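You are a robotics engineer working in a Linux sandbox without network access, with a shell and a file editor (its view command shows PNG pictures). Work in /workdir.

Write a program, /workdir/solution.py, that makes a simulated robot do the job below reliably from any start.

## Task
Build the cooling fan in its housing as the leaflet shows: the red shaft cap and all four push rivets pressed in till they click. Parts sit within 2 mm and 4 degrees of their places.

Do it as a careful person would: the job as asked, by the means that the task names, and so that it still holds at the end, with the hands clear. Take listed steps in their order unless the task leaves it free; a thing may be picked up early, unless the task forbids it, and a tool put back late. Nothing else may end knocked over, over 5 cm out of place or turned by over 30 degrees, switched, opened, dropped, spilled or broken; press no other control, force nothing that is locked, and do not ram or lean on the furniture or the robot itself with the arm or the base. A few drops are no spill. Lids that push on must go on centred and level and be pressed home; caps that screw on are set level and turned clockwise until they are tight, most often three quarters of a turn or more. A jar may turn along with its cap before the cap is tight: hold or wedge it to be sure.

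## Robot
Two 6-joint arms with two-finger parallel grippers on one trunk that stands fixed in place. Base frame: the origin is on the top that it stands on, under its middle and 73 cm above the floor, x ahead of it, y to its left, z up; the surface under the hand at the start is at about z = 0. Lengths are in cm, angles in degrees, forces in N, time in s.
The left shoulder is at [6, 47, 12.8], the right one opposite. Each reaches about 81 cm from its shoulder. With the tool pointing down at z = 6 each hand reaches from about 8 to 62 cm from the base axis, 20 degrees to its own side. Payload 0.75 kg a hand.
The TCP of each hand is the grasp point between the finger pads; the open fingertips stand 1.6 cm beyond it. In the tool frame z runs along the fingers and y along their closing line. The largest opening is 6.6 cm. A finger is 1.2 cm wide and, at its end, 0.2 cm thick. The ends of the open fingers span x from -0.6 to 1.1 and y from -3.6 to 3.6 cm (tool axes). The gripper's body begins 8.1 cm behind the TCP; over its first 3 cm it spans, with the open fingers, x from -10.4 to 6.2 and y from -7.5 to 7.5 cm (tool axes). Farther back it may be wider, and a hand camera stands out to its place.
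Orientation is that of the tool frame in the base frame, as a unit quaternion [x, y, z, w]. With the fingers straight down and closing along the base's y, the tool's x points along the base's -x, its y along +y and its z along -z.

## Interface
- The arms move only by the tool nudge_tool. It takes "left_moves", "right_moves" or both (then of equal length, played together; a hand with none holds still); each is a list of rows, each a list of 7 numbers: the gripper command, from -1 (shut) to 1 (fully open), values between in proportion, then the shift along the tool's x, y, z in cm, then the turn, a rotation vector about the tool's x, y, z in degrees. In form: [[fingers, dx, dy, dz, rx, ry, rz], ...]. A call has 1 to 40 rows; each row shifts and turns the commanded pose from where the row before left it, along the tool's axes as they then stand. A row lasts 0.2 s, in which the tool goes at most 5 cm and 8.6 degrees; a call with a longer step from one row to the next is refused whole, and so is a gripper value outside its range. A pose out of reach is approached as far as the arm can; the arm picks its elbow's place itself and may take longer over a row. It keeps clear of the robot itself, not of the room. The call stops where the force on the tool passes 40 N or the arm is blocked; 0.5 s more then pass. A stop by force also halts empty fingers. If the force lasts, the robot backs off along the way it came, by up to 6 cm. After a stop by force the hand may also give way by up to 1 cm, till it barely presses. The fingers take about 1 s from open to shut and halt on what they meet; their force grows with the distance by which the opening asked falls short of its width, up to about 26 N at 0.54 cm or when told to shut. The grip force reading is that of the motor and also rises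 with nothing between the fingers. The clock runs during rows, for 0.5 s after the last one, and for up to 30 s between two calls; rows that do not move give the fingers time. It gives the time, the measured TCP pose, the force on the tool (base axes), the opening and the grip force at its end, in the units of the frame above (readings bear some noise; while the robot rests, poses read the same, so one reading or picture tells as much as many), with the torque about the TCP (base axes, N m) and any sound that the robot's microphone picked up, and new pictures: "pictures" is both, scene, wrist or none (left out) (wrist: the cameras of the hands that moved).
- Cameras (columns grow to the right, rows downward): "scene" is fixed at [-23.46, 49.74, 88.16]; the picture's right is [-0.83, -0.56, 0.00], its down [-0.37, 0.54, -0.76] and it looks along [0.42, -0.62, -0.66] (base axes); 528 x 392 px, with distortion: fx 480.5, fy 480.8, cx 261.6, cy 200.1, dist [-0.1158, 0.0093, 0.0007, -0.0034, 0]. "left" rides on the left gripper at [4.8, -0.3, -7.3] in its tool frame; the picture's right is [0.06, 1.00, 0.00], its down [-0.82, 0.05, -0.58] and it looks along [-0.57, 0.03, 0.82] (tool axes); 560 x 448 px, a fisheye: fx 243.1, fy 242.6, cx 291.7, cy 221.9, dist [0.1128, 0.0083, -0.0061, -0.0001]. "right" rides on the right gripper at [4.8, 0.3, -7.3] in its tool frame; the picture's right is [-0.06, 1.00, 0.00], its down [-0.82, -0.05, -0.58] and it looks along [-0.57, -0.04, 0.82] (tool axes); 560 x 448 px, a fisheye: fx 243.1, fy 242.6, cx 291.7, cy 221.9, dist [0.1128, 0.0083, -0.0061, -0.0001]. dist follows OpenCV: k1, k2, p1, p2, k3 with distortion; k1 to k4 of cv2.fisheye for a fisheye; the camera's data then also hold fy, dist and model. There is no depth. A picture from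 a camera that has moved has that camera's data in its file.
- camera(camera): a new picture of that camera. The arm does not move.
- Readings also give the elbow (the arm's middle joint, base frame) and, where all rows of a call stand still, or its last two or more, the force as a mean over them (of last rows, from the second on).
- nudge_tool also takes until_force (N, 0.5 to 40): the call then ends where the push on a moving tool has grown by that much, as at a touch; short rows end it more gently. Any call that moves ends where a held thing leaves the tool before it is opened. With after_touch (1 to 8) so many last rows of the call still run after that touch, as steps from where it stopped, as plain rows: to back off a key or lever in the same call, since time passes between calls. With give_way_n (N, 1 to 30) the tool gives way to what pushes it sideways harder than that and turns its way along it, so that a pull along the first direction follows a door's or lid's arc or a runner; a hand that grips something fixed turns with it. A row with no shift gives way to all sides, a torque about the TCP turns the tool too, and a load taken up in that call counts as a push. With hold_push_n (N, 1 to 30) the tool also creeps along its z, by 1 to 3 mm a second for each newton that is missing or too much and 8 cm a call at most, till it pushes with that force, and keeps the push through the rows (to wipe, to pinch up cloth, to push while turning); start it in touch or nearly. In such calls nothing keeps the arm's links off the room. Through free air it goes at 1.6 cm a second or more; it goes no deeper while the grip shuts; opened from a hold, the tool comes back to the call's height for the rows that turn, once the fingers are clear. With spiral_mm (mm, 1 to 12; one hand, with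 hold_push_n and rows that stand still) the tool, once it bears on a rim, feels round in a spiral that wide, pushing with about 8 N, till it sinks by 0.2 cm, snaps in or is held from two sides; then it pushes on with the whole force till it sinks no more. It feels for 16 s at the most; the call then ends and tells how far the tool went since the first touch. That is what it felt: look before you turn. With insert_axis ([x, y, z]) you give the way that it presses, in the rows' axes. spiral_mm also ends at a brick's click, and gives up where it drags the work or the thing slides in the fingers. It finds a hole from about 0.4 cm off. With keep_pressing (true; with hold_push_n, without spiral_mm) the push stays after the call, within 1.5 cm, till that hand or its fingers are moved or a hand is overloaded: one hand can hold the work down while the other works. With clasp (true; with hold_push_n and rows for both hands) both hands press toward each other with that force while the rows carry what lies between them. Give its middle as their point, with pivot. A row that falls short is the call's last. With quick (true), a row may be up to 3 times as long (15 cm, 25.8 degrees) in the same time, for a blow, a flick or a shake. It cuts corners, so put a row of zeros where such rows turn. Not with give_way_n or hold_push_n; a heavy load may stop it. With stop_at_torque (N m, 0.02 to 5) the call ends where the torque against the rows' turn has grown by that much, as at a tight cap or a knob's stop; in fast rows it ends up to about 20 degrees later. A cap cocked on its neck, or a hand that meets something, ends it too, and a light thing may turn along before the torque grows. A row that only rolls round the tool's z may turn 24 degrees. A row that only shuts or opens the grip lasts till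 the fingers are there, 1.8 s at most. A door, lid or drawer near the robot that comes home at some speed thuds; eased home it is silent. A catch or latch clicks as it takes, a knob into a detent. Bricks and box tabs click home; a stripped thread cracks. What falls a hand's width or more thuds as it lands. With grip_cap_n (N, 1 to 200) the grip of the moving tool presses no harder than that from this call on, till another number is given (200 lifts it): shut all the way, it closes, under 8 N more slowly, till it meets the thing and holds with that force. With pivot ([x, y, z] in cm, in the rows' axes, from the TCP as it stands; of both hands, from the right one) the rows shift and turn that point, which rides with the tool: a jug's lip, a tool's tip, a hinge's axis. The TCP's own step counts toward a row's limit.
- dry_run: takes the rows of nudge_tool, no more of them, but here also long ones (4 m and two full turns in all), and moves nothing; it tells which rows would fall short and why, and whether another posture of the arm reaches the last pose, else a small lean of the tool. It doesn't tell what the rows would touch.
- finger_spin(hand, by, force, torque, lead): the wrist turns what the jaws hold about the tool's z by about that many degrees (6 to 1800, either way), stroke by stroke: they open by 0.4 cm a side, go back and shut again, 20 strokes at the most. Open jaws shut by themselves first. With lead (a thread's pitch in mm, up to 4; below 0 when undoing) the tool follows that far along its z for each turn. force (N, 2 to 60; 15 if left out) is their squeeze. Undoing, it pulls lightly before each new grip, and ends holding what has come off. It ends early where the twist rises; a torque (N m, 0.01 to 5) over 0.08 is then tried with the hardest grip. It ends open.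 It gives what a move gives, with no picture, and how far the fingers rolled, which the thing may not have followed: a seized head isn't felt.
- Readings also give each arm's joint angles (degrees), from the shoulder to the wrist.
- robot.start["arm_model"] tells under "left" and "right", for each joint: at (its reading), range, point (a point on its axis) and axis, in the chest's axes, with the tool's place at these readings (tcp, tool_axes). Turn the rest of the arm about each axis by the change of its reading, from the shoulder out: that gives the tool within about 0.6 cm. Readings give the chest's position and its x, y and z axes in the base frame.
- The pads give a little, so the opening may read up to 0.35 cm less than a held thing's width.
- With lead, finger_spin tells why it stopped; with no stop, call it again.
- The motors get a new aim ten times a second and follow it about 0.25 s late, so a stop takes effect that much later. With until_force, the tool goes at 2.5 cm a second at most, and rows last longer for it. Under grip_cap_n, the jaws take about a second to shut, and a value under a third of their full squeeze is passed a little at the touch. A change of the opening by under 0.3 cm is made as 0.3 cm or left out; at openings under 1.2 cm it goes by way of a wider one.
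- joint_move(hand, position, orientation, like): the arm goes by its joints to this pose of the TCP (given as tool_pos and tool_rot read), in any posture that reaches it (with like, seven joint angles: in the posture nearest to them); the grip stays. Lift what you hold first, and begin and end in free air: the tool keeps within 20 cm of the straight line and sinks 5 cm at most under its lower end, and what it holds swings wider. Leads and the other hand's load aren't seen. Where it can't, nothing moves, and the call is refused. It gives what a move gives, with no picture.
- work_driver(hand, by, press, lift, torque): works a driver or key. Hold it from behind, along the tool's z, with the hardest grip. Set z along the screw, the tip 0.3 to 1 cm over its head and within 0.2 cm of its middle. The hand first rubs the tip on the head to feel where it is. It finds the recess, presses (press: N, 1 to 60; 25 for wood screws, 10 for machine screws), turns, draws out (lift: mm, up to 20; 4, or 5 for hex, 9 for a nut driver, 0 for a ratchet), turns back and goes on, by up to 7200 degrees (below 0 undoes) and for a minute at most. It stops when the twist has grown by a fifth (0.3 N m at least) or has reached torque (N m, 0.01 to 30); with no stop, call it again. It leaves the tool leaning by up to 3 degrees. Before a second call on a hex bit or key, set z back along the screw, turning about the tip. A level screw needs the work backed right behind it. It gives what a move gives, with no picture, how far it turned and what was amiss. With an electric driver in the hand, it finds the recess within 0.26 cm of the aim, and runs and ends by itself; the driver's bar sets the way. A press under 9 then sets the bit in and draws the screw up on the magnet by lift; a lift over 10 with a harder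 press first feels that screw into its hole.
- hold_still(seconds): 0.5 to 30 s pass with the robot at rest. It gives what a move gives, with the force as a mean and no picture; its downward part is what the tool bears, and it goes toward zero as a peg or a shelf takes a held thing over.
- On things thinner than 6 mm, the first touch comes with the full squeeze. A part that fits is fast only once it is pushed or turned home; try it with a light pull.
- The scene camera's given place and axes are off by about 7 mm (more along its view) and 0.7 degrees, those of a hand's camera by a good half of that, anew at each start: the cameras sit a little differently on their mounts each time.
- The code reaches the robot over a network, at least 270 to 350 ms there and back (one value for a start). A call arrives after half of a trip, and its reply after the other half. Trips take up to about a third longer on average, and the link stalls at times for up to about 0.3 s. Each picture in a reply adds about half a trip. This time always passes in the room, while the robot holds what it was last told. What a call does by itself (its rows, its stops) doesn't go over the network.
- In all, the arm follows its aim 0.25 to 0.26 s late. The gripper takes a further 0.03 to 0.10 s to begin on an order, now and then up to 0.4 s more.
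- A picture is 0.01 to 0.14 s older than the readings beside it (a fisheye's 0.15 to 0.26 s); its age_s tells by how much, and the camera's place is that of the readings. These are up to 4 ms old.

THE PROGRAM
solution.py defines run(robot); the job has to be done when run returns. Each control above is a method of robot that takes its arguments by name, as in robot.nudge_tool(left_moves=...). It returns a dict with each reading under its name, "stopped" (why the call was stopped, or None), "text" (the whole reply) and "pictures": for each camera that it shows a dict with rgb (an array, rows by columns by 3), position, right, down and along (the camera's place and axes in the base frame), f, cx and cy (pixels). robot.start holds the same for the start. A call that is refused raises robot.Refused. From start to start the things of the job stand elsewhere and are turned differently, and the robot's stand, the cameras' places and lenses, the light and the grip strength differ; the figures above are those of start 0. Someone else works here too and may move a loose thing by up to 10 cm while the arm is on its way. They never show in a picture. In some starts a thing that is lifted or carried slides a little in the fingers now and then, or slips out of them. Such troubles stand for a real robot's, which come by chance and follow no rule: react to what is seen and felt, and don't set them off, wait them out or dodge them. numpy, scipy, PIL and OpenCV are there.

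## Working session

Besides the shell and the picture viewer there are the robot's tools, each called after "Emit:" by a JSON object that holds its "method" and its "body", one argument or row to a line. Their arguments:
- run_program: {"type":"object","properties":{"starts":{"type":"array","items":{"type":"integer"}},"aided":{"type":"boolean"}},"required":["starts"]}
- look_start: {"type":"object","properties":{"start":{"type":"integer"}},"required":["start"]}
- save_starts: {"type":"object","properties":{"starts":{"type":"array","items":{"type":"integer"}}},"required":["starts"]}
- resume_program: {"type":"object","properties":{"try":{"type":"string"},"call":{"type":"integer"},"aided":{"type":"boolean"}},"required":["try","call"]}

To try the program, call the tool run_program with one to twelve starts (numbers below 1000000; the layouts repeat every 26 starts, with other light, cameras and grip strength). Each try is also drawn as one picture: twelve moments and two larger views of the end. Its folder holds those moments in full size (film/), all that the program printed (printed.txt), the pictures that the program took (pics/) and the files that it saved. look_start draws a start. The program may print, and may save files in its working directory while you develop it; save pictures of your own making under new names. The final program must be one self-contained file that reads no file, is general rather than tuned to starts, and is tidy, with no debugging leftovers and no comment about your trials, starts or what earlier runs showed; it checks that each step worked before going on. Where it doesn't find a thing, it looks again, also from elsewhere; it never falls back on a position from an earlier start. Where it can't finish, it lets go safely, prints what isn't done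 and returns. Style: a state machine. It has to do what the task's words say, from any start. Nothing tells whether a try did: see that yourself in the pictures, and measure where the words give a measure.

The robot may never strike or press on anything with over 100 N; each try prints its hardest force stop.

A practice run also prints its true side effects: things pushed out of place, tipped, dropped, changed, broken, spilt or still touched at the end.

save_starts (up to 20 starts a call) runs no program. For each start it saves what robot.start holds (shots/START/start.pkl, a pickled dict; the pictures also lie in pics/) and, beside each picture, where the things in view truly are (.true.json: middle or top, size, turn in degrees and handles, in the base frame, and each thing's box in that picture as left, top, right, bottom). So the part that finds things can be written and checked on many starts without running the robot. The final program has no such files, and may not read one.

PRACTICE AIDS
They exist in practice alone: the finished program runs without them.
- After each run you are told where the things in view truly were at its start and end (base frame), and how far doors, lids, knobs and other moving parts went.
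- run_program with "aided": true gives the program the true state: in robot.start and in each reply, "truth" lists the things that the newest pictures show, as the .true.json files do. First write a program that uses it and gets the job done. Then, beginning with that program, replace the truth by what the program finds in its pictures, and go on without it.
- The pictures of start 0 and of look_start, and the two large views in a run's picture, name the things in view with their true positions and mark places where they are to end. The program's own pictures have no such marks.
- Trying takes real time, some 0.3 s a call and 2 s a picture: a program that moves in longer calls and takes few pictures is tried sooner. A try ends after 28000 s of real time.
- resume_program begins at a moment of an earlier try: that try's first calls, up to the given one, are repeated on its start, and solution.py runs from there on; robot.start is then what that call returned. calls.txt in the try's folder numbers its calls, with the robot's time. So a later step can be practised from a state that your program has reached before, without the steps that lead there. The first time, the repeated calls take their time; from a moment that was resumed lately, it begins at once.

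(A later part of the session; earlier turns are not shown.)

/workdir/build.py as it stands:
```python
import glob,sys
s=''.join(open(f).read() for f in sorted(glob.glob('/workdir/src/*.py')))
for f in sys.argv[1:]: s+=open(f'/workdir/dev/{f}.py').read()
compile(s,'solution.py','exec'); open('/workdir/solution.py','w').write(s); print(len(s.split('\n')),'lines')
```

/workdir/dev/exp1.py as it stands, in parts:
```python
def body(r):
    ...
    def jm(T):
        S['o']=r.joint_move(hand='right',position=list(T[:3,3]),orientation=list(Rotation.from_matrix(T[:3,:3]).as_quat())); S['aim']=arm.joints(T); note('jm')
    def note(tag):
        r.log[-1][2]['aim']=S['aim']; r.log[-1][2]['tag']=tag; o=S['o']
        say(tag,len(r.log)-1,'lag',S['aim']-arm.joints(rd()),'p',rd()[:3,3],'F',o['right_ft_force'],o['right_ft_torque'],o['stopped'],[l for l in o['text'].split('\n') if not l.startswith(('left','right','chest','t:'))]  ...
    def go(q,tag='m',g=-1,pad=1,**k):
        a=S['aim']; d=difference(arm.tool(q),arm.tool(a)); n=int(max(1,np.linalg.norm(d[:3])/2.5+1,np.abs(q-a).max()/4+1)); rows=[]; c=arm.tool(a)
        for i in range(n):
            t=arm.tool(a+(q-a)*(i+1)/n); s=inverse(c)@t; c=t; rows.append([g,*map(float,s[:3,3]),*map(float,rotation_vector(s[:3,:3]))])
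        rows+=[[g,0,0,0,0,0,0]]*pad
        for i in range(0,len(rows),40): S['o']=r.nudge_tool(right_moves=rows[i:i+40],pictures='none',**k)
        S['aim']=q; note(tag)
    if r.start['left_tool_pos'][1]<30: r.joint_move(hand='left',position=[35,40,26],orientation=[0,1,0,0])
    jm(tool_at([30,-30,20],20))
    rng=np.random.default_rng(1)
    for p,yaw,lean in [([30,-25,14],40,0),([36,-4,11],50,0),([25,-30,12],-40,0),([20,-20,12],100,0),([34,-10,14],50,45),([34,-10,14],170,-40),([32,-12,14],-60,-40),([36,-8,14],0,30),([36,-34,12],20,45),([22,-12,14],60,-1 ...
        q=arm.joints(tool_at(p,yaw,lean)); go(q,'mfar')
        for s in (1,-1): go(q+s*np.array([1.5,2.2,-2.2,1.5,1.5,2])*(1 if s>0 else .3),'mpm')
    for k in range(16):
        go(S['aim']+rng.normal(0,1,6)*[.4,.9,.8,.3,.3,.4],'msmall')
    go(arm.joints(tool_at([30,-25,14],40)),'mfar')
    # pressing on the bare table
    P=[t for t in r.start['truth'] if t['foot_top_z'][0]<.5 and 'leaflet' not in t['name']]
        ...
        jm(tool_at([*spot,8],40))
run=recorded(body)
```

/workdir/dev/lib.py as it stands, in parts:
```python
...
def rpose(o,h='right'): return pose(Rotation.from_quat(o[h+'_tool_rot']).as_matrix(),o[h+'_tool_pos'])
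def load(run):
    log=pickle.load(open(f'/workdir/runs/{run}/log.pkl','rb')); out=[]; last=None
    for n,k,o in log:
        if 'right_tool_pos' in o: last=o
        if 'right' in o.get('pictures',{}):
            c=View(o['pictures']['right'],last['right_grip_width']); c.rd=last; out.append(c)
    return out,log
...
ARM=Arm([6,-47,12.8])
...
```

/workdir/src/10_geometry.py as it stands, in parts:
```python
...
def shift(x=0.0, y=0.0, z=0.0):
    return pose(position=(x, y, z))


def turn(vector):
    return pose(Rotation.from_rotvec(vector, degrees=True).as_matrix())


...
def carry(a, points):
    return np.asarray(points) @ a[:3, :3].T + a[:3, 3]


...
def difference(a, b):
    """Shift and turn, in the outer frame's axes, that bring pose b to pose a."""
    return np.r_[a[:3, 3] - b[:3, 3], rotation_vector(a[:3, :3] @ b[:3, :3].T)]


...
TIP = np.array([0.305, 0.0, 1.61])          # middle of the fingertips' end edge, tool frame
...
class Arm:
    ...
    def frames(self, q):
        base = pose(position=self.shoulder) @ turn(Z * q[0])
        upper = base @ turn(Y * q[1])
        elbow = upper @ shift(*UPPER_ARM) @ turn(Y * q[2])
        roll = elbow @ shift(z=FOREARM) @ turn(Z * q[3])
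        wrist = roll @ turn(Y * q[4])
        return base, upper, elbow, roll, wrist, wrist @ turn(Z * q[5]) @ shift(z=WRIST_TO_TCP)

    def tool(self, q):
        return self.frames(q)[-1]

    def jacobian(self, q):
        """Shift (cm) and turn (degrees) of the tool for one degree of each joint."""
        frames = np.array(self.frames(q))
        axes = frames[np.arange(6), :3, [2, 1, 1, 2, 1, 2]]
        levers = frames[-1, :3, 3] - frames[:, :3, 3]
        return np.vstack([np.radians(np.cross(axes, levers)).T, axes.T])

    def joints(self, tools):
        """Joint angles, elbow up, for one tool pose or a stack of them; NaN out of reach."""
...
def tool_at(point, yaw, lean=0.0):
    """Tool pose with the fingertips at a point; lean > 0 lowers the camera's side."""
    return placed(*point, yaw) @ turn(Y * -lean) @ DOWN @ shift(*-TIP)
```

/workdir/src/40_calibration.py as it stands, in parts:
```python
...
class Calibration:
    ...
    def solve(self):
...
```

```bash
cd /workdir && cat > /tmp/t4.py <<'EOF'
exec(open('/workdir/dev/lib.py').read())
for run in ['009_start0','009_start1']:
    log=pickle.load(open(f'runs/{run}/log.pkl','rb')); D=[]; prev=None
    for n,k,o in log:
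        if 'aim' not in o: continue
        if o['tag']=='mpress0.0': break
        q=ARM.joints(rpose(o))
        if prev is not None:
            fr=ARM.frames(q); J=ARM.jacobian(q); T=fr[-1]
            Jr=np.vstack([np.degrees(J[:3])/100,J[3:]]); tau=Jr.T@np.r_[o['right_ft_force'],o['right_ft_torque']]
            g=(ARM.jacobian(q)[2]+np.radians(np.cross(J[3:].T,T[:3,:3]@[0,0,-12]))[:,2])*180/np.pi
            gx=np.cross(J[3:].T,T[:3,0])[:,2]
            D.append((o['aim']-q,q-prev,g,gx,tau,o['tag'],q))
        prev=q
    lag,dq,g,gx,tau=[np.array([d[i] for d in D]) for i in range(5)]; Q=np.array([d[6] for d in D])
    print(run)
    for j in range(6):
        m=(np.abs(dq[:,j])>.25)&(Q[:,4]>30); s=np.sign(dq[m,j])
        A=np.c_[s*0+1,s,g[m,j]/30,gx[m,j]]; c=np.linalg.solve(A.T@A+np.diag([0,0,.01,.01]),A.T@lag[m,j]); r=lag[m,j]-A@c
        B=np.c_[s*0+1,s]; c2=np.linalg.lstsq(B,lag[m,j],rcond=None)[0]
        C=np.c_[s*0+1,lag[m,j],g[m,j]/30]; c3=np.linalg.lstsq(C,tau[m,j],rcond=None)[0]
        print(j+1,m.sum(),'const,half,grav,gx',c,'sd %.2f'%r.std(),'| nograv',c2,'sd %.2f'%(lag[m,j]-B@c2).std(),'| tau',c3,'sd %.2f'%(tau[m,j]-C@c3).std())
    if run[-1]=='0':
      for d in D[-24:]: print(d[5],'dq',d[1],'lag',d[0],'tau',d[4])
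EOF
python /tmp/t4.py
```

```text
009_start0
1 35 const,half,grav,gx [0.03 0.29 0.   0.  ] sd 0.12 | nograv [0.03 0.29] sd 0.12 | tau [-0.06 -0.56  0.  ] sd 0.44
2 37 const,half,grav,gx [ 0.29  0.63  0.77 -0.17] sd 0.21 | nograv [-0.86  0.65] sd 0.37 | tau [-0.86 -0.04 -0.78] sd 0.50
3 35 const,half,grav,gx [-0.16  0.51  0.57  0.13] sd 0.21 | nograv [-0.62  0.53] sd 0.22 | tau [ 1.84 -2.9   3.7 ] sd 0.80
4 31 const,half,grav,gx [-0.05  0.11  1.95 -0.07] sd 0.17 | nograv [-0.08  0.14] sd 0.22 | tau [-0.01 -0.41  0.52] sd 0.20
5 40 const,half,grav,gx [ 0.02  0.12  0.17 -0.07] sd 0.19 | nograv [-0.03  0.13] sd 0.20 | tau [ 0.03  1.54 -0.47] sd 1.06
6 36 const,half,grav,gx [0.11 0.24 0.   0.13] sd 0.18 | nograv [0.11 0.24] sd 0.18 | tau [ 0.03 -0.21  0.  ] sd 0.04
mfar dq [ -9.86  17.04 -22.15  -3.13 -34.29   0.3 ] lag [-0.16 -0.51 -1.02 -0.16 -0.43  0.39] tau [-0.01  0.31  2.25  0.01  1.86 -0.01]
mpm dq [ 1.15  2.07 -1.87  1.49  1.06  1.99] lag [ 0.19 -0.38 -1.36 -0.15  0.    0.4 ] tau [-0.37  0.41  2.26 -0.15  1.8  -0.02]
mpm dq [-1.5  -1.1   1.66 -2.07 -1.74 -1.98] lag [-0.26 -2.14 -0.16 -0.03 -0.21 -0.22] tau [ 0.21 -0.34 -2.13  0.09 -1.73  0.07]
msmall dq [-0.04  0.08  0.72 -0.37 -0.06 -0.11] lag [-0.08 -1.48 -0.62 -0.05  0.13  0.06] tau [ 0.62 -0.82 -2.17  0.18 -1.47  0.03]
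msmall dq [ 0.02 -0.08  0.14 -0.11  0.27  0.1 ] lag [-0.32 -0.88 -0.46  0.15 -0.14  0.18] tau [-0.16 -0.17 -0.04 -0.11  0.04 -0.08]
msmall dq [-0.3  -0.08  0.17  0.52  0.2  -0.06] lag [-0.31 -0.94 -1.01 -0.19 -0.32  0.12] tau [-0.21  1.27  1.91 -0.08  1.08  0.01]
msmall dq [-0.25  0.09 -0.21 -0.31  0.3   0.25] lag [-0.37 -1.27 -0.79  0.04 -0.23  0.27] tau [ 0.47  0.49  0.49  0.1   0.21 -0.06]
msmall dq [-1.25 -1.14  0.2   0.1  -0.35 -0.03] lag [-0.2  -1.83 -1.14 -0.18  0.19  0.39] tau [ 0.01  1.05  0.16 -0.03 -0.3  -0.05]
msmall dq [ 0.25 -0.72 -0.3   0.39  0.49  0.42] lag [ 0.39 -2.1  -1.14  0.04 -0.11  0.23] tau [-0.6   2.32  1.39 -0.23  0.21 -0.07]
msmall dq [ 0.06 -1.49 -0.05 -0.02 -0.19  0.01] lag [ 0.13 -2.1  -0.95  0.1  -0.29 -0.05] tau [-0.2   1.26  0.33 -0.05 -0.28  0.04]
msmall dq [-0.03 -1.21 -0.03  0.39 -0.4  -0.3 ] lag [ 0.13 -1.74 -1.   -0.26  0.12  0.05] tau [ 0.13  0.14 -1.6   0.05 -1.4   0.07]
msmall dq [-0.03 -0.    0.01 -0.23  0.26 -0.08] lag [ 0.4  -0.93 -0.75 -0.28  0.08 -0.07] tau [ 0.05 -0.76 -1.77  0.03 -1.18  0.03]
msmall dq [ 0.3   0.01  0.11 -0.02  0.15 -0.18] lag [ 0.45 -1.91 -0.13 -0.27 -0.45 -0.02] tau [-0.14 -0.44 -1.75 -0.02 -1.37  0.07]
msmall dq [ 0.08 -0.11  0.19 -0.43 -0.49 -0.36] lag [ 0.4  -1.55 -1.11 -0.17  0.11  0.15] tau [-0.56  0.52  0.44 -0.15  0.14  0.01]
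msmall dq [ 0.19  0.07 -1.42  0.03  0.5   0.04] lag [ 0.3  -0.94 -1.01 -0.12 -0.03 -0.01] tau [-0.09 -0.13 -0.49 -0.03 -0.32  0.04]
msmall dq [-0.04  0.19  0.09  0.21  0.07 -0.57] lag [ 0.02 -0.46 -0.9  -0.07 -0.2  -0.03] tau [-0.45  0.18  0.92 -0.07  0.8   0.08]
msmall dq [-0.02  0.04 -0.09  0.28 -0.18 -0.51] lag [-0.01 -0.9  -0.19 -0.29 -0.5   0.01] tau [-0.12 -0.85 -1.19 -0.02 -0.65  0.05]
msmall dq [-0.    0.12  0.03 -0.06 -0.25  0.03] lag [ 0.35 -0.41 -0.73 -0.23 -0.12  0.17] tau [-0.22 -0.12  0.72 -0.01  0.71 -0.02]
msmall dq [ 0.26  0.27 -0.08 -0.09  0.17 -0.72] lag [ 0.44 -0.46 -0.73 -0.21  0.03 -0.01] tau [-0.22 -0.74 -0.02 -0.06  0.32  0.07]
mfar dq [-10.7  -35.24  48.88   2.22  14.35  -0.26] lag [-0.13 -1.23 -0.04  0.03  0.15  0.25] tau [ 0.22 -0.01 -2.    0.12 -1.4   0.01]
mpress4.0 dq [  0.79 -10.71  31.74   0.16 -21.34   0.96] lag [ 0.63 -0.73  0.11 -0.13 -0.21  0.84] tau [-0.04 -0.07 -1.42 -0.14 -0.81 -0.08]
mpress2.0 dq [ 0.09  2.19  2.17 -0.07 -5.08  0.13] lag [ 0.54  0.15 -0.13 -0.06 -0.13  0.71] tau [ 0.03 -0.62 -0.86 -0.04 -0.06 -0.04]
mpress1.0 dq [ 0.06  1.8   0.7   0.   -2.5   0.06] lag [ 0.48  0.04  0.03 -0.06 -0.18  0.65] tau [-0.17 -0.3  -0.69 -0.25 -0.16 -0.08]
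mpress0.5 dq [ 0.04  1.13  0.36  0.   -1.49  0.04] lag [ 0.44 -0.2   0.08 -0.06  0.02  0.62] tau [-0.24 -0.49 -0.9  -0.27 -0.21 -0.07]
009_start1
1 32 const,half,grav,gx [-0.04  0.2   0.    0.  ] sd 0.12 | nograv [-0.04  0.2 ] sd 0.12 | tau [-0.11 -0.58  0.  ] sd 0.41
2 38 const,half,grav,gx [ 0.34  0.63  0.86 -0.08] sd 0.20 | nograv [-0.89  0.66] sd 0.39 | tau [-0.83  0.15 -0.89] sd 0.46
3 38 const,half,grav,gx [-0.75  0.52 -0.16 -0.05] sd 0.21 | nograv [-0.63  0.51] sd 0.21 | tau [-0.2  -3.06  1.59] sd 0.72
4 30 const,half,grav,gx [ 0.04  0.15  1.71 -0.03] sd 0.15 | nograv [0.01 0.18] sd 0.20 | tau [ 0.01 -0.31 -0.3 ] sd 0.18
5 37 const,half,grav,gx [-0.03  0.07  2.13  0.04] sd 0.23 | nograv [-0.03  0.08] sd 0.26 | tau [ 0.08  1.92 -5.13] sd 1.07
6 32 const,half,grav,gx [ 0.    0.26 -0.    0.12] sd 0.17 | nograv [0.   0.26] sd 0.17 | tau [ 0.   -0.22  0.  ] sd 0.05
```

```bash
cd /workdir && cat > /tmp/t4.py <<'EOF'
exec(open('/workdir/dev/lib.py').read())
for run in ['009_start0','009_start1']:
    log=pickle.load(open(f'runs/{run}/log.pkl','rb')); prev=None
    for n,k,o in log:
        if 'aim' not in o: continue
        q=np.delete(o['right_joint angles'],2)
        if o['tag']=='msmall': print('daim',o['aim']-prev[0],'dq',q-prev[1],'lag',o['aim']-q)
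        prev=o['aim'],q
    print()
for r in ['004_start0','005_start0','006_start0']:
    for n,k,o in pickle.load(open(f'runs/{r}/log.pkl','rb')):
        if n=='dry_run': print(o['text'][:400]); break
EOF
python /tmp/t4.py
```

```text
daim [ 0.14  0.74  0.26 -0.39  0.27  0.18] dq [ 0.   0.   0.8 -0.5 -0.1  0. ] lag [-0.09 -1.6  -0.52  0.06  0.13  0.02]
daim [-0.21  0.52  0.29  0.09  0.01  0.22] dq [0.  0.  0.1 0.  0.3 0. ] lag [-0.3  -1.08 -0.33  0.15 -0.17  0.24]
daim [-0.29 -0.15 -0.39  0.18  0.01 -0.12] dq [-0.2 -0.1  0.   0.4  0.3  0. ] lag [-0.4  -1.12 -0.71 -0.07 -0.45  0.13]
daim [-0.31 -0.23  0.01 -0.08  0.39  0.4 ] dq [-0.3  0.  -0.1 -0.2  0.2  0.2] lag [-0.41 -1.36 -0.61  0.05 -0.27  0.33]
daim [-1.08 -1.7  -0.14 -0.13  0.06  0.09] dq [-1.3 -1.   0.   0.1 -0.2  0. ] lag [-0.19 -2.06 -0.75 -0.18 -0.    0.42]
daim [ 0.85 -1.   -0.3   0.61  0.19  0.27] dq [ 0.3 -0.8  0.   0.4  0.4  0.3] lag [ 0.35 -2.26 -1.05  0.04 -0.21  0.38]
daim [-0.21 -1.48  0.13  0.03 -0.37 -0.27] dq [ 0.  -1.5 -0.2  0.1 -0.2  0. ] lag [ 0.15 -2.24 -0.72 -0.03 -0.38  0.11]
daim [-0.03 -0.85 -0.08  0.03  0.01 -0.2 ] dq [ 0.  -1.2  0.   0.3 -0.4 -0.2] lag [ 0.12 -1.89 -0.79 -0.3   0.03  0.11]
daim [ 0.24  0.8   0.26 -0.25  0.22 -0.2 ] dq [ 0.   0.   0.  -0.3  0.3 -0.1] lag [ 0.36 -1.09 -0.54 -0.25 -0.05  0.  ]
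daim [ 0.35 -0.96  0.73 -0.01 -0.37 -0.13] dq [ 0.3  0.   0.2  0.   0.  -0.1] lag [ 0.41 -2.05 -0.01 -0.25 -0.42 -0.02]
daim [ 0.02  0.25 -0.79 -0.33  0.06 -0.19] dq [ 0.  -0.1  0.1 -0.4 -0.3 -0.4] lag [ 0.43 -1.71 -0.89 -0.19 -0.06  0.19]
daim [ 0.09  0.68 -1.32  0.08  0.37 -0.12] dq [ 0.2  0.  -1.3  0.1  0.3  0. ] lag [ 0.32 -1.02 -0.91 -0.21  0.01  0.07]
daim [-0.32  0.68  0.2   0.27 -0.1  -0.59] dq [ 0.   0.3  0.   0.1  0.2 -0.5] lag [-0.   -0.65 -0.71 -0.04 -0.3  -0.02]
daim [-0.04 -0.4   0.62  0.06 -0.49 -0.48] dq [ 0.   0.   0.   0.3 -0.3 -0.5] lag [-0.04 -1.05 -0.09 -0.28 -0.49  0.  ]
daim [ 0.35  0.61 -0.51 -0.    0.13  0.19] dq [ 0.   0.1  0.  -0.1 -0.2  0. ] lag [ 0.31 -0.54 -0.6  -0.18 -0.15  0.19]
daim [ 0.35  0.23 -0.08 -0.08  0.32 -0.9 ] dq [ 0.2  0.2  0.   0.   0.1 -0.7] lag [ 0.46 -0.51 -0.68 -0.26  0.06 -0.01]

daim [ 0.14  0.74  0.26 -0.39  0.27  0.18] dq [ 0.  -0.1  0.6 -0.4 -0.2  0. ] lag [ 0.01 -1.7   0.08 -0.24 -0.17  0.12]
daim [-0.21  0.52  0.29  0.09  0.01  0.22] dq [ 0.   0.   0.7  0.  -0.2  0. ] lag [-0.2  -1.18 -0.33 -0.15  0.03  0.34]
daim [-0.29 -0.15 -0.39  0.18  0.01 -0.12] dq [-0.2  0.   0.   0.2  0.   0. ] lag [-0.3  -1.32 -0.71 -0.17  0.05  0.23]
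daim [-0.31 -0.23  0.01 -0.08  0.39  0.4 ] dq [-0.3  0.   0.  -0.1  0.8  0.2] lag [-0.31 -1.56 -0.71 -0.15 -0.37  0.43]
daim [-1.08 -1.7  -0.14 -0.13  0.06  0.09] dq [-1.1 -1.1 -0.1 -0.4  0.   0.2] lag [-0.29 -2.16 -0.75  0.12 -0.3   0.32]
daim [ 0.85 -1.   -0.3   0.61  0.19  0.27] dq [ 0.4 -0.8 -0.4  0.6  0.5  0.3] lag [ 0.15 -2.36 -0.65  0.14 -0.61  0.28]
daim [-0.21 -1.48  0.13  0.03 -0.37 -0.27] dq [ 0.  -1.6 -0.1  0.1 -0.5  0. ] lag [-0.05 -2.24 -0.42  0.07 -0.48  0.01]
daim [-0.03 -0.85 -0.08  0.03  0.01 -0.2 ] dq [ 0.  -0.9  0.   0.   0.   0. ] lag [-0.08 -2.19 -0.49  0.1  -0.47 -0.19]
daim [ 0.24  0.8   0.26 -0.25  0.22 -0.2 ] dq [ 0.   0.   0.3  0.  -0.4 -0.2] lag [ 0.16 -1.39 -0.54 -0.15  0.15 -0.2 ]
daim [ 0.35 -0.96  0.73 -0.01 -0.37 -0.13] dq [ 0.2 -0.2  0.1 -0.1  0.2 -0.3] lag [ 0.31 -2.15  0.09 -0.05 -0.42 -0.02]
daim [ 0.02  0.25 -0.79 -0.33  0.06 -0.19] dq [ 0.1  0.   0.1 -0.3 -0.3  0. ] lag [ 0.23 -1.91 -0.79 -0.09 -0.06 -0.21]
daim [ 0.09  0.68 -1.32  0.08  0.37 -0.12] dq [ 0.1  0.  -1.3 -0.1  0.6  0. ] lag [ 0.22 -1.22 -0.81  0.09 -0.29 -0.33]
daim [-0.32  0.68  0.2   0.27 -0.1  -0.59] dq [ 0.   0.   0.   0.5 -0.3 -1. ] lag [-0.1  -0.55 -0.61 -0.14 -0.1   0.08]
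daim [-0.04 -0.4   0.62  0.06 -0.49 -0.48] dq [0. 0. 0. 0. 0. 0.] lag [-0.14 -0.95  0.01 -0.08 -0.59 -0.4 ]
daim [ 0.35  0.61 -0.51 -0.    0.13  0.19] dq [ 0.   0.4  0.  -0.1 -0.1 -0.1] lag [ 0.21 -0.74 -0.5   0.02 -0.35 -0.11]
daim [ 0.35  0.23 -0.08 -0.08  0.32 -0.9 ] dq [ 0.1  0.1  0.   0.2  0.1 -0.9] lag [ 0.46 -0.61 -0.58 -0.26 -0.14 -0.11]

right hand would fall short: row 2 (row 2: joint 5 at its end (1 is at the shoulder); short by 82.7 cm and 0.0 degrees; no clear posture reaches the last pose from here)
right hand would fall short: row 1, 2, 3 (row 1: the arm would meet the robot's body; short by 12.0 cm and 46.0 degrees; no clear posture reaches the last pose from here)
```

```bash
cd /workdir && python - <<'EOF'
s=open('dev/exp1.py').read()
a=s.index("    rng=np.random"); b=s.index("run=recorded")
s=s[:a]+'''    jm(tool_at([33,-10,12],50)); T=tool_at([33,-10,10],50); go(arm.joints(T),'m0')
    for k in range(5): go(S['aim'],'mzero',pad=2)
    for k in range(2): S['o']=r.hold_still(seconds=3); note('mhold')
    for name,d,n in [('mz05',[0,0,-.05],12),('mz2',[0,0,-.2],12),('mt',[-.077,.064,0],12),('mr',[.064,.077,0],14)]:
        for k in range(n): T=shift(*d)@T; go(arm.joints(T),name)
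    for k in range(6):
        go(arm.joints(shift(z=3)@T),'mup'); go(arm.joints(shift(z=1)@T),'mdown'); go(arm.joints(T),'mlow')
    for j in (3,4):
        for s in (1,-1):
            for k in range(7): go(S['aim']+np.eye(6)[j]*.15*s,'mj%d'%(j+1))
'''+s[b:]
open('dev/exp2.py','w').write(s)
EOF
python build.py recorder exp2
```

```text
705 lines
```

Emit:
{"method": "run_program", "body": {
  "starts": [0],
  "aided": true
}}

```text
start 0: the program ran to its end; ended at 145 s after 106 calls; force stops 0; side effects: none; picture: runs/010_start0/film.png
truly, at the start (base frame, cm): fan housing middle [29.7, -3.3, 2.1], turned 82.0 degrees; fan rotor middle [37.2, -20.0, 1.2], turned -90.0 degrees; finger guard middle [31.7, -41.8, 1.4], turned -52.0 degrees; shaft cap middle [10.5, -9.7, 0.6], turned 146.0 degrees; push rivet middle [24.3, -21.1, 0.7], turned -47.0 degrees; push rivet middle [19.6, 4.3, 0.7], turned -92.0 degrees; push rivet middle [39.9, -8.2, 0.7], turned -178.0 degrees; push rivet middle [14.9, -23.2, 0.7], turned -159.0 degrees; pink parts pad middle [30.0, 55.5, 0.6], turned -90.0 degrees; power board leaflet middle [57.4, 35.0, 13.3], turned -90.0 degrees; control card middle [36.5, 17.9, 3.2], turned 180.0 degrees; cartridge fuse middle [28.5, 17.8, 1.7], turned -90.0 degrees; cartridge fuse middle [22.5, 17.8, 1.7], turned -90.0 degrees; grey parts pad middle [30.0, 14.5, 1.1], turned -90.0 degrees; finned rectifier middle [37.0, 11.3, 3.0], turned 0.0 degrees; cooling fan leaflet middle [56.9, -22.8, 13.3], turned -91.0 degrees
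truly, at the end (base frame, cm): fan housing middle [29.7, -3.3, 2.1], turned 82.0 degrees; fan rotor middle [37.2, -20.0, 1.2], turned -90.0 degrees; finger guard middle [31.7, -41.8, 1.4], turned -52.0 degrees; shaft cap middle [10.5, -9.7, 0.6], turned 146.0 degrees; push rivet middle [24.3, -21.1, 0.7], turned -47.0 degrees; push rivet middle [19.6, 4.3, 0.7], turned -92.0 degrees; push rivet middle [39.9, -8.2, 0.7], turned -178.0 degrees; push rivet middle [14.9, -23.2, 0.7], turned -159.0 degrees; rivet rack middle [19.0, -9.0, 0.8], turned -90.0 degrees; board transformer middle [29.0, 11.2, 2.9], turned 0.0 degrees; finned rectifier middle [37.0, 11.3, 3.0], turned 0.0 degrees; terminal block middle [22.0, 11.2, 2.0], turned -90.0 degrees; pink parts pad middle [30.0, 55.5, 0.6], turned -90.0 degrees; power board leaflet middle [57.4, 35.0, 13.3], turned -90.0 degrees; grey parts pad middle [30.0, 14.5, 1.1], turned -90.0 degrees; control card middle [36.5, 17.9, 3.2], turned 180.0 degrees
```

```bash
cd /workdir && cat > /tmp/t4.py <<'EOF'
exec(open('/workdir/dev/lib.py').read())
log=pickle.load(open(f'runs/010_start0/log.pkl','rb')); R=turn(Z*-54)[:3,:3]; last=''
for n,k,o in log[2:]:
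    T=rpose(o); e=difference(T,ARM.tool(o['aim'])); p=R@carry(T,TIP)
    print(o['tag'][1:],*['%.2f'%v for v in R@(carry(T,TIP)-carry(ARM.tool(o['aim']),TIP))],'|',*['%.1f'%v for v in np.delete(o['right_joint angles'],2)])
EOF
python /tmp/t4.py
```

```text
m -0.61 -0.12 -0.82 | 53.7 21.8 79.1 -0.1 80.8 4.4
0 -0.15 -0.08 -0.38 | 53.7 22.7 80.8 0.1 77.3 4.2
zero -0.15 -0.07 -0.41 | 53.7 22.7 80.9 0.1 77.2 4.1
zero -0.19 -0.08 -0.45 | 53.7 22.7 80.9 0.1 77.2 4.1
zero -0.21 -0.07 -0.47 | 53.7 22.7 80.9 0.1 77.2 4.1
zero -0.22 -0.07 -0.50 | 53.7 22.7 81.0 0.1 77.2 4.1
zero -0.21 -0.06 -0.53 | 53.7 22.7 81.0 0.1 77.2 4.1
hold -0.24 -0.05 -0.56 | 53.7 22.8 81.0 0.1 77.2 4.1
hold -0.27 -0.04 -0.60 | 53.7 22.8 81.1 0.1 77.2 4.0
z05 -0.27 -0.07 -0.60 | 53.7 22.8 81.1 0.1 77.2 4.0
z05 -0.23 -0.07 -0.56 | 53.7 22.8 81.1 0.1 77.1 4.0
z05 -0.17 -0.07 -0.52 | 53.7 22.8 81.1 0.1 76.9 4.0
z05 -0.17 -0.07 -0.50 | 53.7 22.8 81.2 0.1 76.9 4.0
z05 -0.19 -0.07 -0.47 | 53.7 22.9 81.2 0.1 76.9 4.0
z05 -0.19 -0.06 -0.46 | 53.7 22.9 81.2 0.1 76.8 4.0
z05 -0.11 -0.05 -0.43 | 53.7 22.9 81.2 0.1 76.5 4.0
z05 -0.13 -0.05 -0.41 | 53.7 22.9 81.3 0.1 76.5 4.0
z05 -0.12 -0.07 -0.41 | 53.7 22.9 81.3 0.1 76.5 4.0
z05 -0.06 -0.03 -0.41 | 53.7 23.0 81.4 0.1 76.3 4.0
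z05 -0.08 -0.03 -0.39 | 53.7 23.0 81.4 0.1 76.3 4.0
z05 -0.09 -0.05 -0.36 | 53.7 23.0 81.4 0.1 76.3 4.0
z2 -0.14 -0.06 -0.36 | 53.7 23.0 81.8 0.1 75.9 4.0
z2 -0.12 -0.05 -0.40 | 53.7 23.2 82.0 0.1 75.5 4.0
z2 -0.10 -0.07 -0.38 | 53.7 23.3 82.2 0.1 75.1 4.0
z2 -0.09 -0.03 -0.41 | 53.7 23.4 82.4 0.1 74.8 4.0
z2 -0.08 -0.06 -0.42 | 53.7 23.5 82.6 0.1 74.5 4.0
z2 -0.13 -0.06 -0.38 | 53.7 23.6 82.9 0.1 74.2 4.0
z2 -0.09 -0.05 -0.36 | 53.7 23.7 83.0 0.1 73.9 4.0
z2 -0.09 -0.04 -0.35 | 53.7 23.8 83.2 0.1 73.6 4.0
z2 -0.17 -0.03 -0.45 | 53.7 23.9 83.7 0.1 73.1 4.0
z2 -0.14 -0.05 -0.36 | 53.7 23.9 83.9 0.1 72.8 4.0
z2 -0.16 -0.04 -0.39 | 53.7 24.1 84.1 0.1 72.4 4.0
z2 -0.17 -0.05 -0.35 | 53.7 24.2 84.3 0.1 72.2 4.0
t -0.20 -0.15 -0.39 | 53.7 24.2 84.3 0.1 72.2 4.0
t -0.22 -0.25 -0.45 | 53.7 24.2 84.4 0.1 72.2 4.0
t -0.24 -0.33 -0.47 | 53.8 24.3 84.4 0.1 72.2 4.0
t -0.26 -0.32 -0.51 | 53.9 24.3 84.4 0.1 72.2 4.0
t -0.26 -0.40 -0.52 | 53.9 24.3 84.4 0.1 72.2 4.0
t -0.27 -0.36 -0.54 | 54.1 24.3 84.4 0.1 72.2 4.2
t -0.29 -0.35 -0.54 | 54.2 24.3 84.4 0.1 72.2 4.3
t -0.31 -0.32 -0.57 | 54.4 24.4 84.4 0.1 72.2 4.5
t -0.33 -0.32 -0.59 | 54.5 24.4 84.4 0.1 72.2 4.6
t -0.33 -0.31 -0.59 | 54.7 24.4 84.4 0.1 72.2 4.8
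t -0.32 -0.28 -0.60 | 54.8 24.5 84.4 0.1 72.2 4.9
t -0.34 -0.30 -0.62 | 54.9 24.5 84.4 0.1 72.2 5.0
r -0.46 -0.29 -0.72 | 54.9 24.6 84.4 0.2 72.2 5.0
r -0.57 -0.27 -0.80 | 54.9 24.7 84.3 0.2 72.3 5.0
r -0.63 -0.26 -0.84 | 54.9 24.9 84.2 0.2 72.4 5.0
r -0.60 -0.24 -0.87 | 54.9 25.2 83.7 0.2 72.5 5.0
r -0.65 -0.22 -0.83 | 55.0 25.2 83.6 0.2 72.6 5.1
r -0.53 -0.21 -0.87 | 55.0 25.6 83.0 0.2 72.7 5.1
r -0.54 -0.19 -0.81 | 55.0 25.7 82.7 0.2 72.9 5.1
r -0.57 -0.19 -0.86 | 55.0 25.9 82.6 0.2 72.9 5.1
r -0.58 -0.18 -0.87 | 55.0 26.1 82.2 0.2 73.1 5.1
r -0.53 -0.17 -0.84 | 55.0 26.4 81.7 0.2 73.3 5.1
r -0.61 -0.16 -0.88 | 55.0 26.4 81.6 0.2 73.3 5.1
r -0.58 -0.11 -0.87 | 55.0 26.7 81.2 0.2 73.5 5.1
r -0.58 -0.10 -0.83 | 55.0 26.9 80.8 0.2 73.7 5.1
r -0.56 -0.12 -0.87 | 55.0 27.1 80.5 0.2 73.8 5.1
up -0.60 -0.09 -2.03 | 55.0 27.1 77.0 0.2 78.7 5.1
down -0.09 -0.09 -0.72 | 55.0 27.1 78.3 0.2 75.7 5.1
low -0.12 -0.09 -0.37 | 55.0 27.1 79.5 0.2 74.0 5.1
up -0.53 -0.08 -2.01 | 55.0 27.1 76.9 0.2 78.7 5.1
down -0.10 -0.06 -0.73 | 55.0 27.1 78.3 0.2 75.7 5.1
low -0.12 -0.08 -0.33 | 55.0 27.1 79.4 0.2 74.1 5.1
up -0.55 -0.08 -2.01 | 55.0 27.1 77.0 0.2 78.7 5.1
down -0.22 -0.10 -0.86 | 55.0 27.1 78.6 0.2 75.6 5.1
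low -0.13 -0.09 -0.47 | 55.0 27.1 79.6 0.2 74.0 5.1
up -0.63 -0.08 -2.05 | 55.0 27.0 77.1 0.2 78.7 5.1
down -0.17 -0.09 -0.78 | 55.0 27.0 78.5 0.2 75.6 5.1
low -0.12 -0.09 -0.42 | 55.0 27.1 79.5 0.2 74.0 5.1
up -0.57 -0.07 -1.99 | 55.0 27.1 76.9 0.2 78.8 5.1
down -0.20 -0.06 -0.84 | 55.0 27.1 78.5 0.2 75.7 5.1
low -0.16 -0.06 -0.44 | 55.0 27.1 79.6 0.2 74.0 5.1
up -0.56 -0.07 -2.03 | 55.1 27.1 77.0 0.2 78.7 5.1
down -0.16 -0.05 -0.82 | 55.1 27.1 78.4 0.2 75.6 5.1
low -0.17 -0.04 -0.45 | 55.1 27.1 79.6 0.2 74.0 5.1
j4 -0.18 -0.10 -0.49 | 55.1 27.1 79.7 0.2 73.9 5.1
j4 -0.19 -0.16 -0.52 | 55.1 27.1 79.7 0.2 73.9 5.1
j4 -0.20 -0.21 -0.55 | 55.1 27.2 79.8 0.2 73.9 5.1
j4 -0.25 -0.18 -0.60 | 55.1 27.2 79.8 0.4 74.0 5.1
j4 -0.30 -0.23 -0.70 | 55.1 27.3 79.8 0.4 74.1 5.1
j4 -0.20 -0.09 -0.70 | 55.1 27.4 79.8 0.9 73.8 5.1
j4 -0.20 -0.13 -0.72 | 55.1 27.4 79.8 0.9 73.8 5.1
j4 -0.22 -0.08 -0.74 | 55.1 27.4 79.8 0.9 73.8 5.1
j4 -0.23 -0.01 -0.75 | 55.1 27.4 79.8 0.9 73.8 5.1
j4 -0.33 -0.08 -0.77 | 55.1 27.4 79.9 0.6 74.0 5.1
j4 -0.32 -0.02 -0.78 | 55.1 27.4 79.8 0.6 74.0 5.1
j4 -0.33 0.04 -0.78 | 55.1 27.4 79.8 0.6 74.0 5.1
j4 -0.24 -0.08 -0.76 | 55.1 27.4 79.9 0.1 73.8 5.1
j4 -0.25 -0.03 -0.78 | 55.1 27.4 79.9 0.1 73.8 5.2
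j5 -0.21 -0.02 -0.79 | 55.1 27.4 79.9 0.1 73.8 5.2
j5 -0.20 -0.12 -0.86 | 55.1 27.4 79.9 -0.2 73.8 5.2
j5 -0.36 -0.05 -0.82 | 55.1 27.4 79.9 0.0 74.4 5.2
j5 -0.30 -0.06 -0.82 | 55.1 27.4 79.9 0.0 74.4 5.2
j5 -0.25 -0.05 -0.84 | 55.1 27.4 79.9 0.0 74.4 5.2
j5 -0.21 -0.04 -0.85 | 55.1 27.4 80.0 0.0 74.4 5.2
j5 -0.20 -0.05 -0.91 | 55.1 27.4 80.1 0.0 74.4 5.2
j5 -0.27 -0.04 -0.93 | 55.1 27.4 80.1 0.0 74.4 5.2
j5 -0.37 -0.05 -0.92 | 55.1 27.4 80.1 0.0 74.5 5.2
j5 -0.42 -0.04 -0.91 | 55.1 27.5 80.1 0.0 74.5 5.2
j5 -0.46 -0.04 -0.91 | 55.1 27.5 80.1 0.0 74.5 5.2
j5 -0.50 -0.05 -0.91 | 55.1 27.5 80.1 0.0 74.5 5.2
j5 -0.54 -0.05 -0.90 | 55.1 27.5 80.0 0.0 74.5 5.2
j5 -0.35 -0.14 -0.90 | 55.1 27.5 80.0 -0.2 73.9 5.2
```

```bash
cd /workdir && cat > dev/layouts.py <<'EOF'
import json,numpy as np
def layout(s):
    seen={}
    for c in ['scene','right','left']:
        for t in json.load(open(f'/workdir/shots/{s}/pics/000_{c}.true.json'))['things']: seen[(t['name'],tuple(t['centre']))]=t
    return list(seen.values())
def boxd(t,p,half=None):
    a=np.radians(t['yaw']); d=np.array(p[:2])-t['centre'][:2]; l=np.abs([d@[np.cos(a),np.sin(a)],d@[-np.sin(a),np.cos(a)]])-np.array(t['size'][:2])/2
    return np.linalg.norm(np.maximum(l,0))+min(l.max(),0)
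if __name__=='__main__':
  for s in range(26):
    L=layout(s); g=lambda n:[t for t in L if t['name']==n]; f=lambda n:(g(n)[0]['centre'][:2]+[int(g(n)[0]['yaw'])] if g(n) else None)
    near=[]
    for t in g('push rivet')+g('shaft cap'):
        d,n=min((boxd(u,t['centre']),u['name']) for u in L if u is not t and u['name'] not in('fan rotor','finger guard'))
        if d<3.5: near.append('%s-%s %.1f'%(t['name'][-3:],n[-7:],d))
    print(s,'H',f('fan housing'),'leaf',f('cooling fan leaflet'),'nb',f('power board leaflet'),'pad',f('grey parts pad'),'rack',f('rivet rack'),len(g('push rivet')),near)
EOF
python dev/layouts.py | sed 's/, /,/g'
```

```text
0 H [29.7,-3.3,82] leaf [56.9,-22.8,-91] nb [57.4,35.0,-90] pad [30.0,14.5,-90] rack None 4 []
1 H [36.0,-10.5,-90] leaf [60.2,-33.9,-86] nb [62.4,30.0,-90] pad None rack [24.0,-14.0,-90] 4 ['vet-housing 3.1','vet-housing 2.0']
2 H [36.1,-6.6,-102] leaf [57.3,-23.9,-90] nb [57.4,35.0,-90] pad [30.0,14.5,-90] rack None 4 []
3 H [32.7,-8.9,110] leaf [57.1,-26.6,-91] nb [57.4,30.0,-90] pad None rack [19.0,-14.0,-90] 4 []
4 H [34.9,-2.7,11] leaf [53.9,-21.9,-91] nb [57.4,35.0,-90] pad None rack [19.0,-9.0,-90] 4 ['vet-et rack 2.1']
5 H [35.7,-3.2,-176] leaf [57.4,-22.0,-90] nb [57.4,35.0,-90] pad [30.0,14.5,-90] rack None 4 []
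6 H [37.0,-10.9,92] leaf [59.8,-28.1,-90] nb None pad [35.0,9.5,-90] rack [24.0,-14.0,-90] 3 []
7 H [30.0,-7.2,-99] leaf None nb [57.4,35.0,-90] pad [30.0,14.5,-90] rack None 4 []
8 H [37.6,-1.5,71] leaf [57.5,-23.4,-89] nb [57.4,35.0,-90] pad [30.0,14.5,-90] rack None 4 []
9 H [39.5,-0.3,177] leaf None nb None pad [35.0,14.5,-90] rack [24.0,-9.0,-90] 4 []
10 H [35.6,-5.4,89] leaf None nb None pad [35.0,14.5,-90] rack [24.0,-9.0,-90] 4 ['vet-et rack 3.0']
11 H [37.8,-3.4,19] leaf [57.1,-22.7,-90] nb [57.4,35.0,-90] pad [30.0,14.5,-90] rack None 4 []
12 H [36.8,-3.4,-161] leaf [57.4,-22.0,-90] nb [57.4,35.0,-90] pad None rack [19.0,-9.0,-90] 4 ['vet-housing 2.9']
13 H [42.7,-6.4,89] leaf None nb None pad [35.0,14.5,-90] rack [24.0,-9.0,-90] 4 []
14 H [43.4,-3.3,83] leaf [61.7,-22.6,-90] nb [62.4,35.0,-90] pad [35.0,14.5,-90] rack None 4 ['vet-rts pad 2.9']
15 H [36.0,-4.4,-51] leaf [57.1,-23.5,-91] nb [57.4,35.0,-90] pad [30.0,14.5,-90] rack None 4 ['vet-rts pad 3.3']
16 H [34.8,-5.1,-68] leaf [55.9,-29.9,-86] nb [57.4,35.0,-90] pad [30.0,14.5,-90] rack None 4 []
17 H [41.3,-3.5,-23] leaf [61.8,-25.0,-92] nb None pad [35.0,14.5,-90] rack None 4 []
18 H [30.8,-4.7,-87] leaf None nb None pad [30.0,14.5,-90] rack [19.0,-9.0,-90] 4 []
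19 H [29.7,-1.2,-96] leaf None nb None pad [30.0,14.5,-90] rack [19.0,-9.0,-90] 4 []
20 H [30.2,-0.8,-92] leaf [57.4,-22.0,-90] nb [57.4,35.0,-90] pad [30.0,14.5,-90] rack None 4 ['vet-h rivet 3.1','vet-h rivet 2.9']
21 H [35.2,-2.2,-107] leaf None nb None pad [30.0,14.5,-90] rack [19.0,-9.0,-90] 4 []
22 H [39.0,-3.2,54] leaf None nb [62.4,35.0,-90] pad [35.0,14.5,-90] rack None 4 ['vet-housing 3.3']
23 H [31.4,-4.3,-35] leaf None nb None pad [30.0,14.5,-90] rack [19.0,-9.0,-90] 4 []
24 H [36.6,-4.0,-87] leaf None nb None pad [35.0,14.5,-90] rack [24.0,-9.0,-90] 4 ['vet-housing 3.0','vet-et rack 1.2','vet-rts pad 3.4']
25 H [33.0,-1.6,-62] leaf None nb None pad [30.0,14.5,-90] rack [19.0,-9.0,-90] 4 ['vet-et rack 3.4']
```

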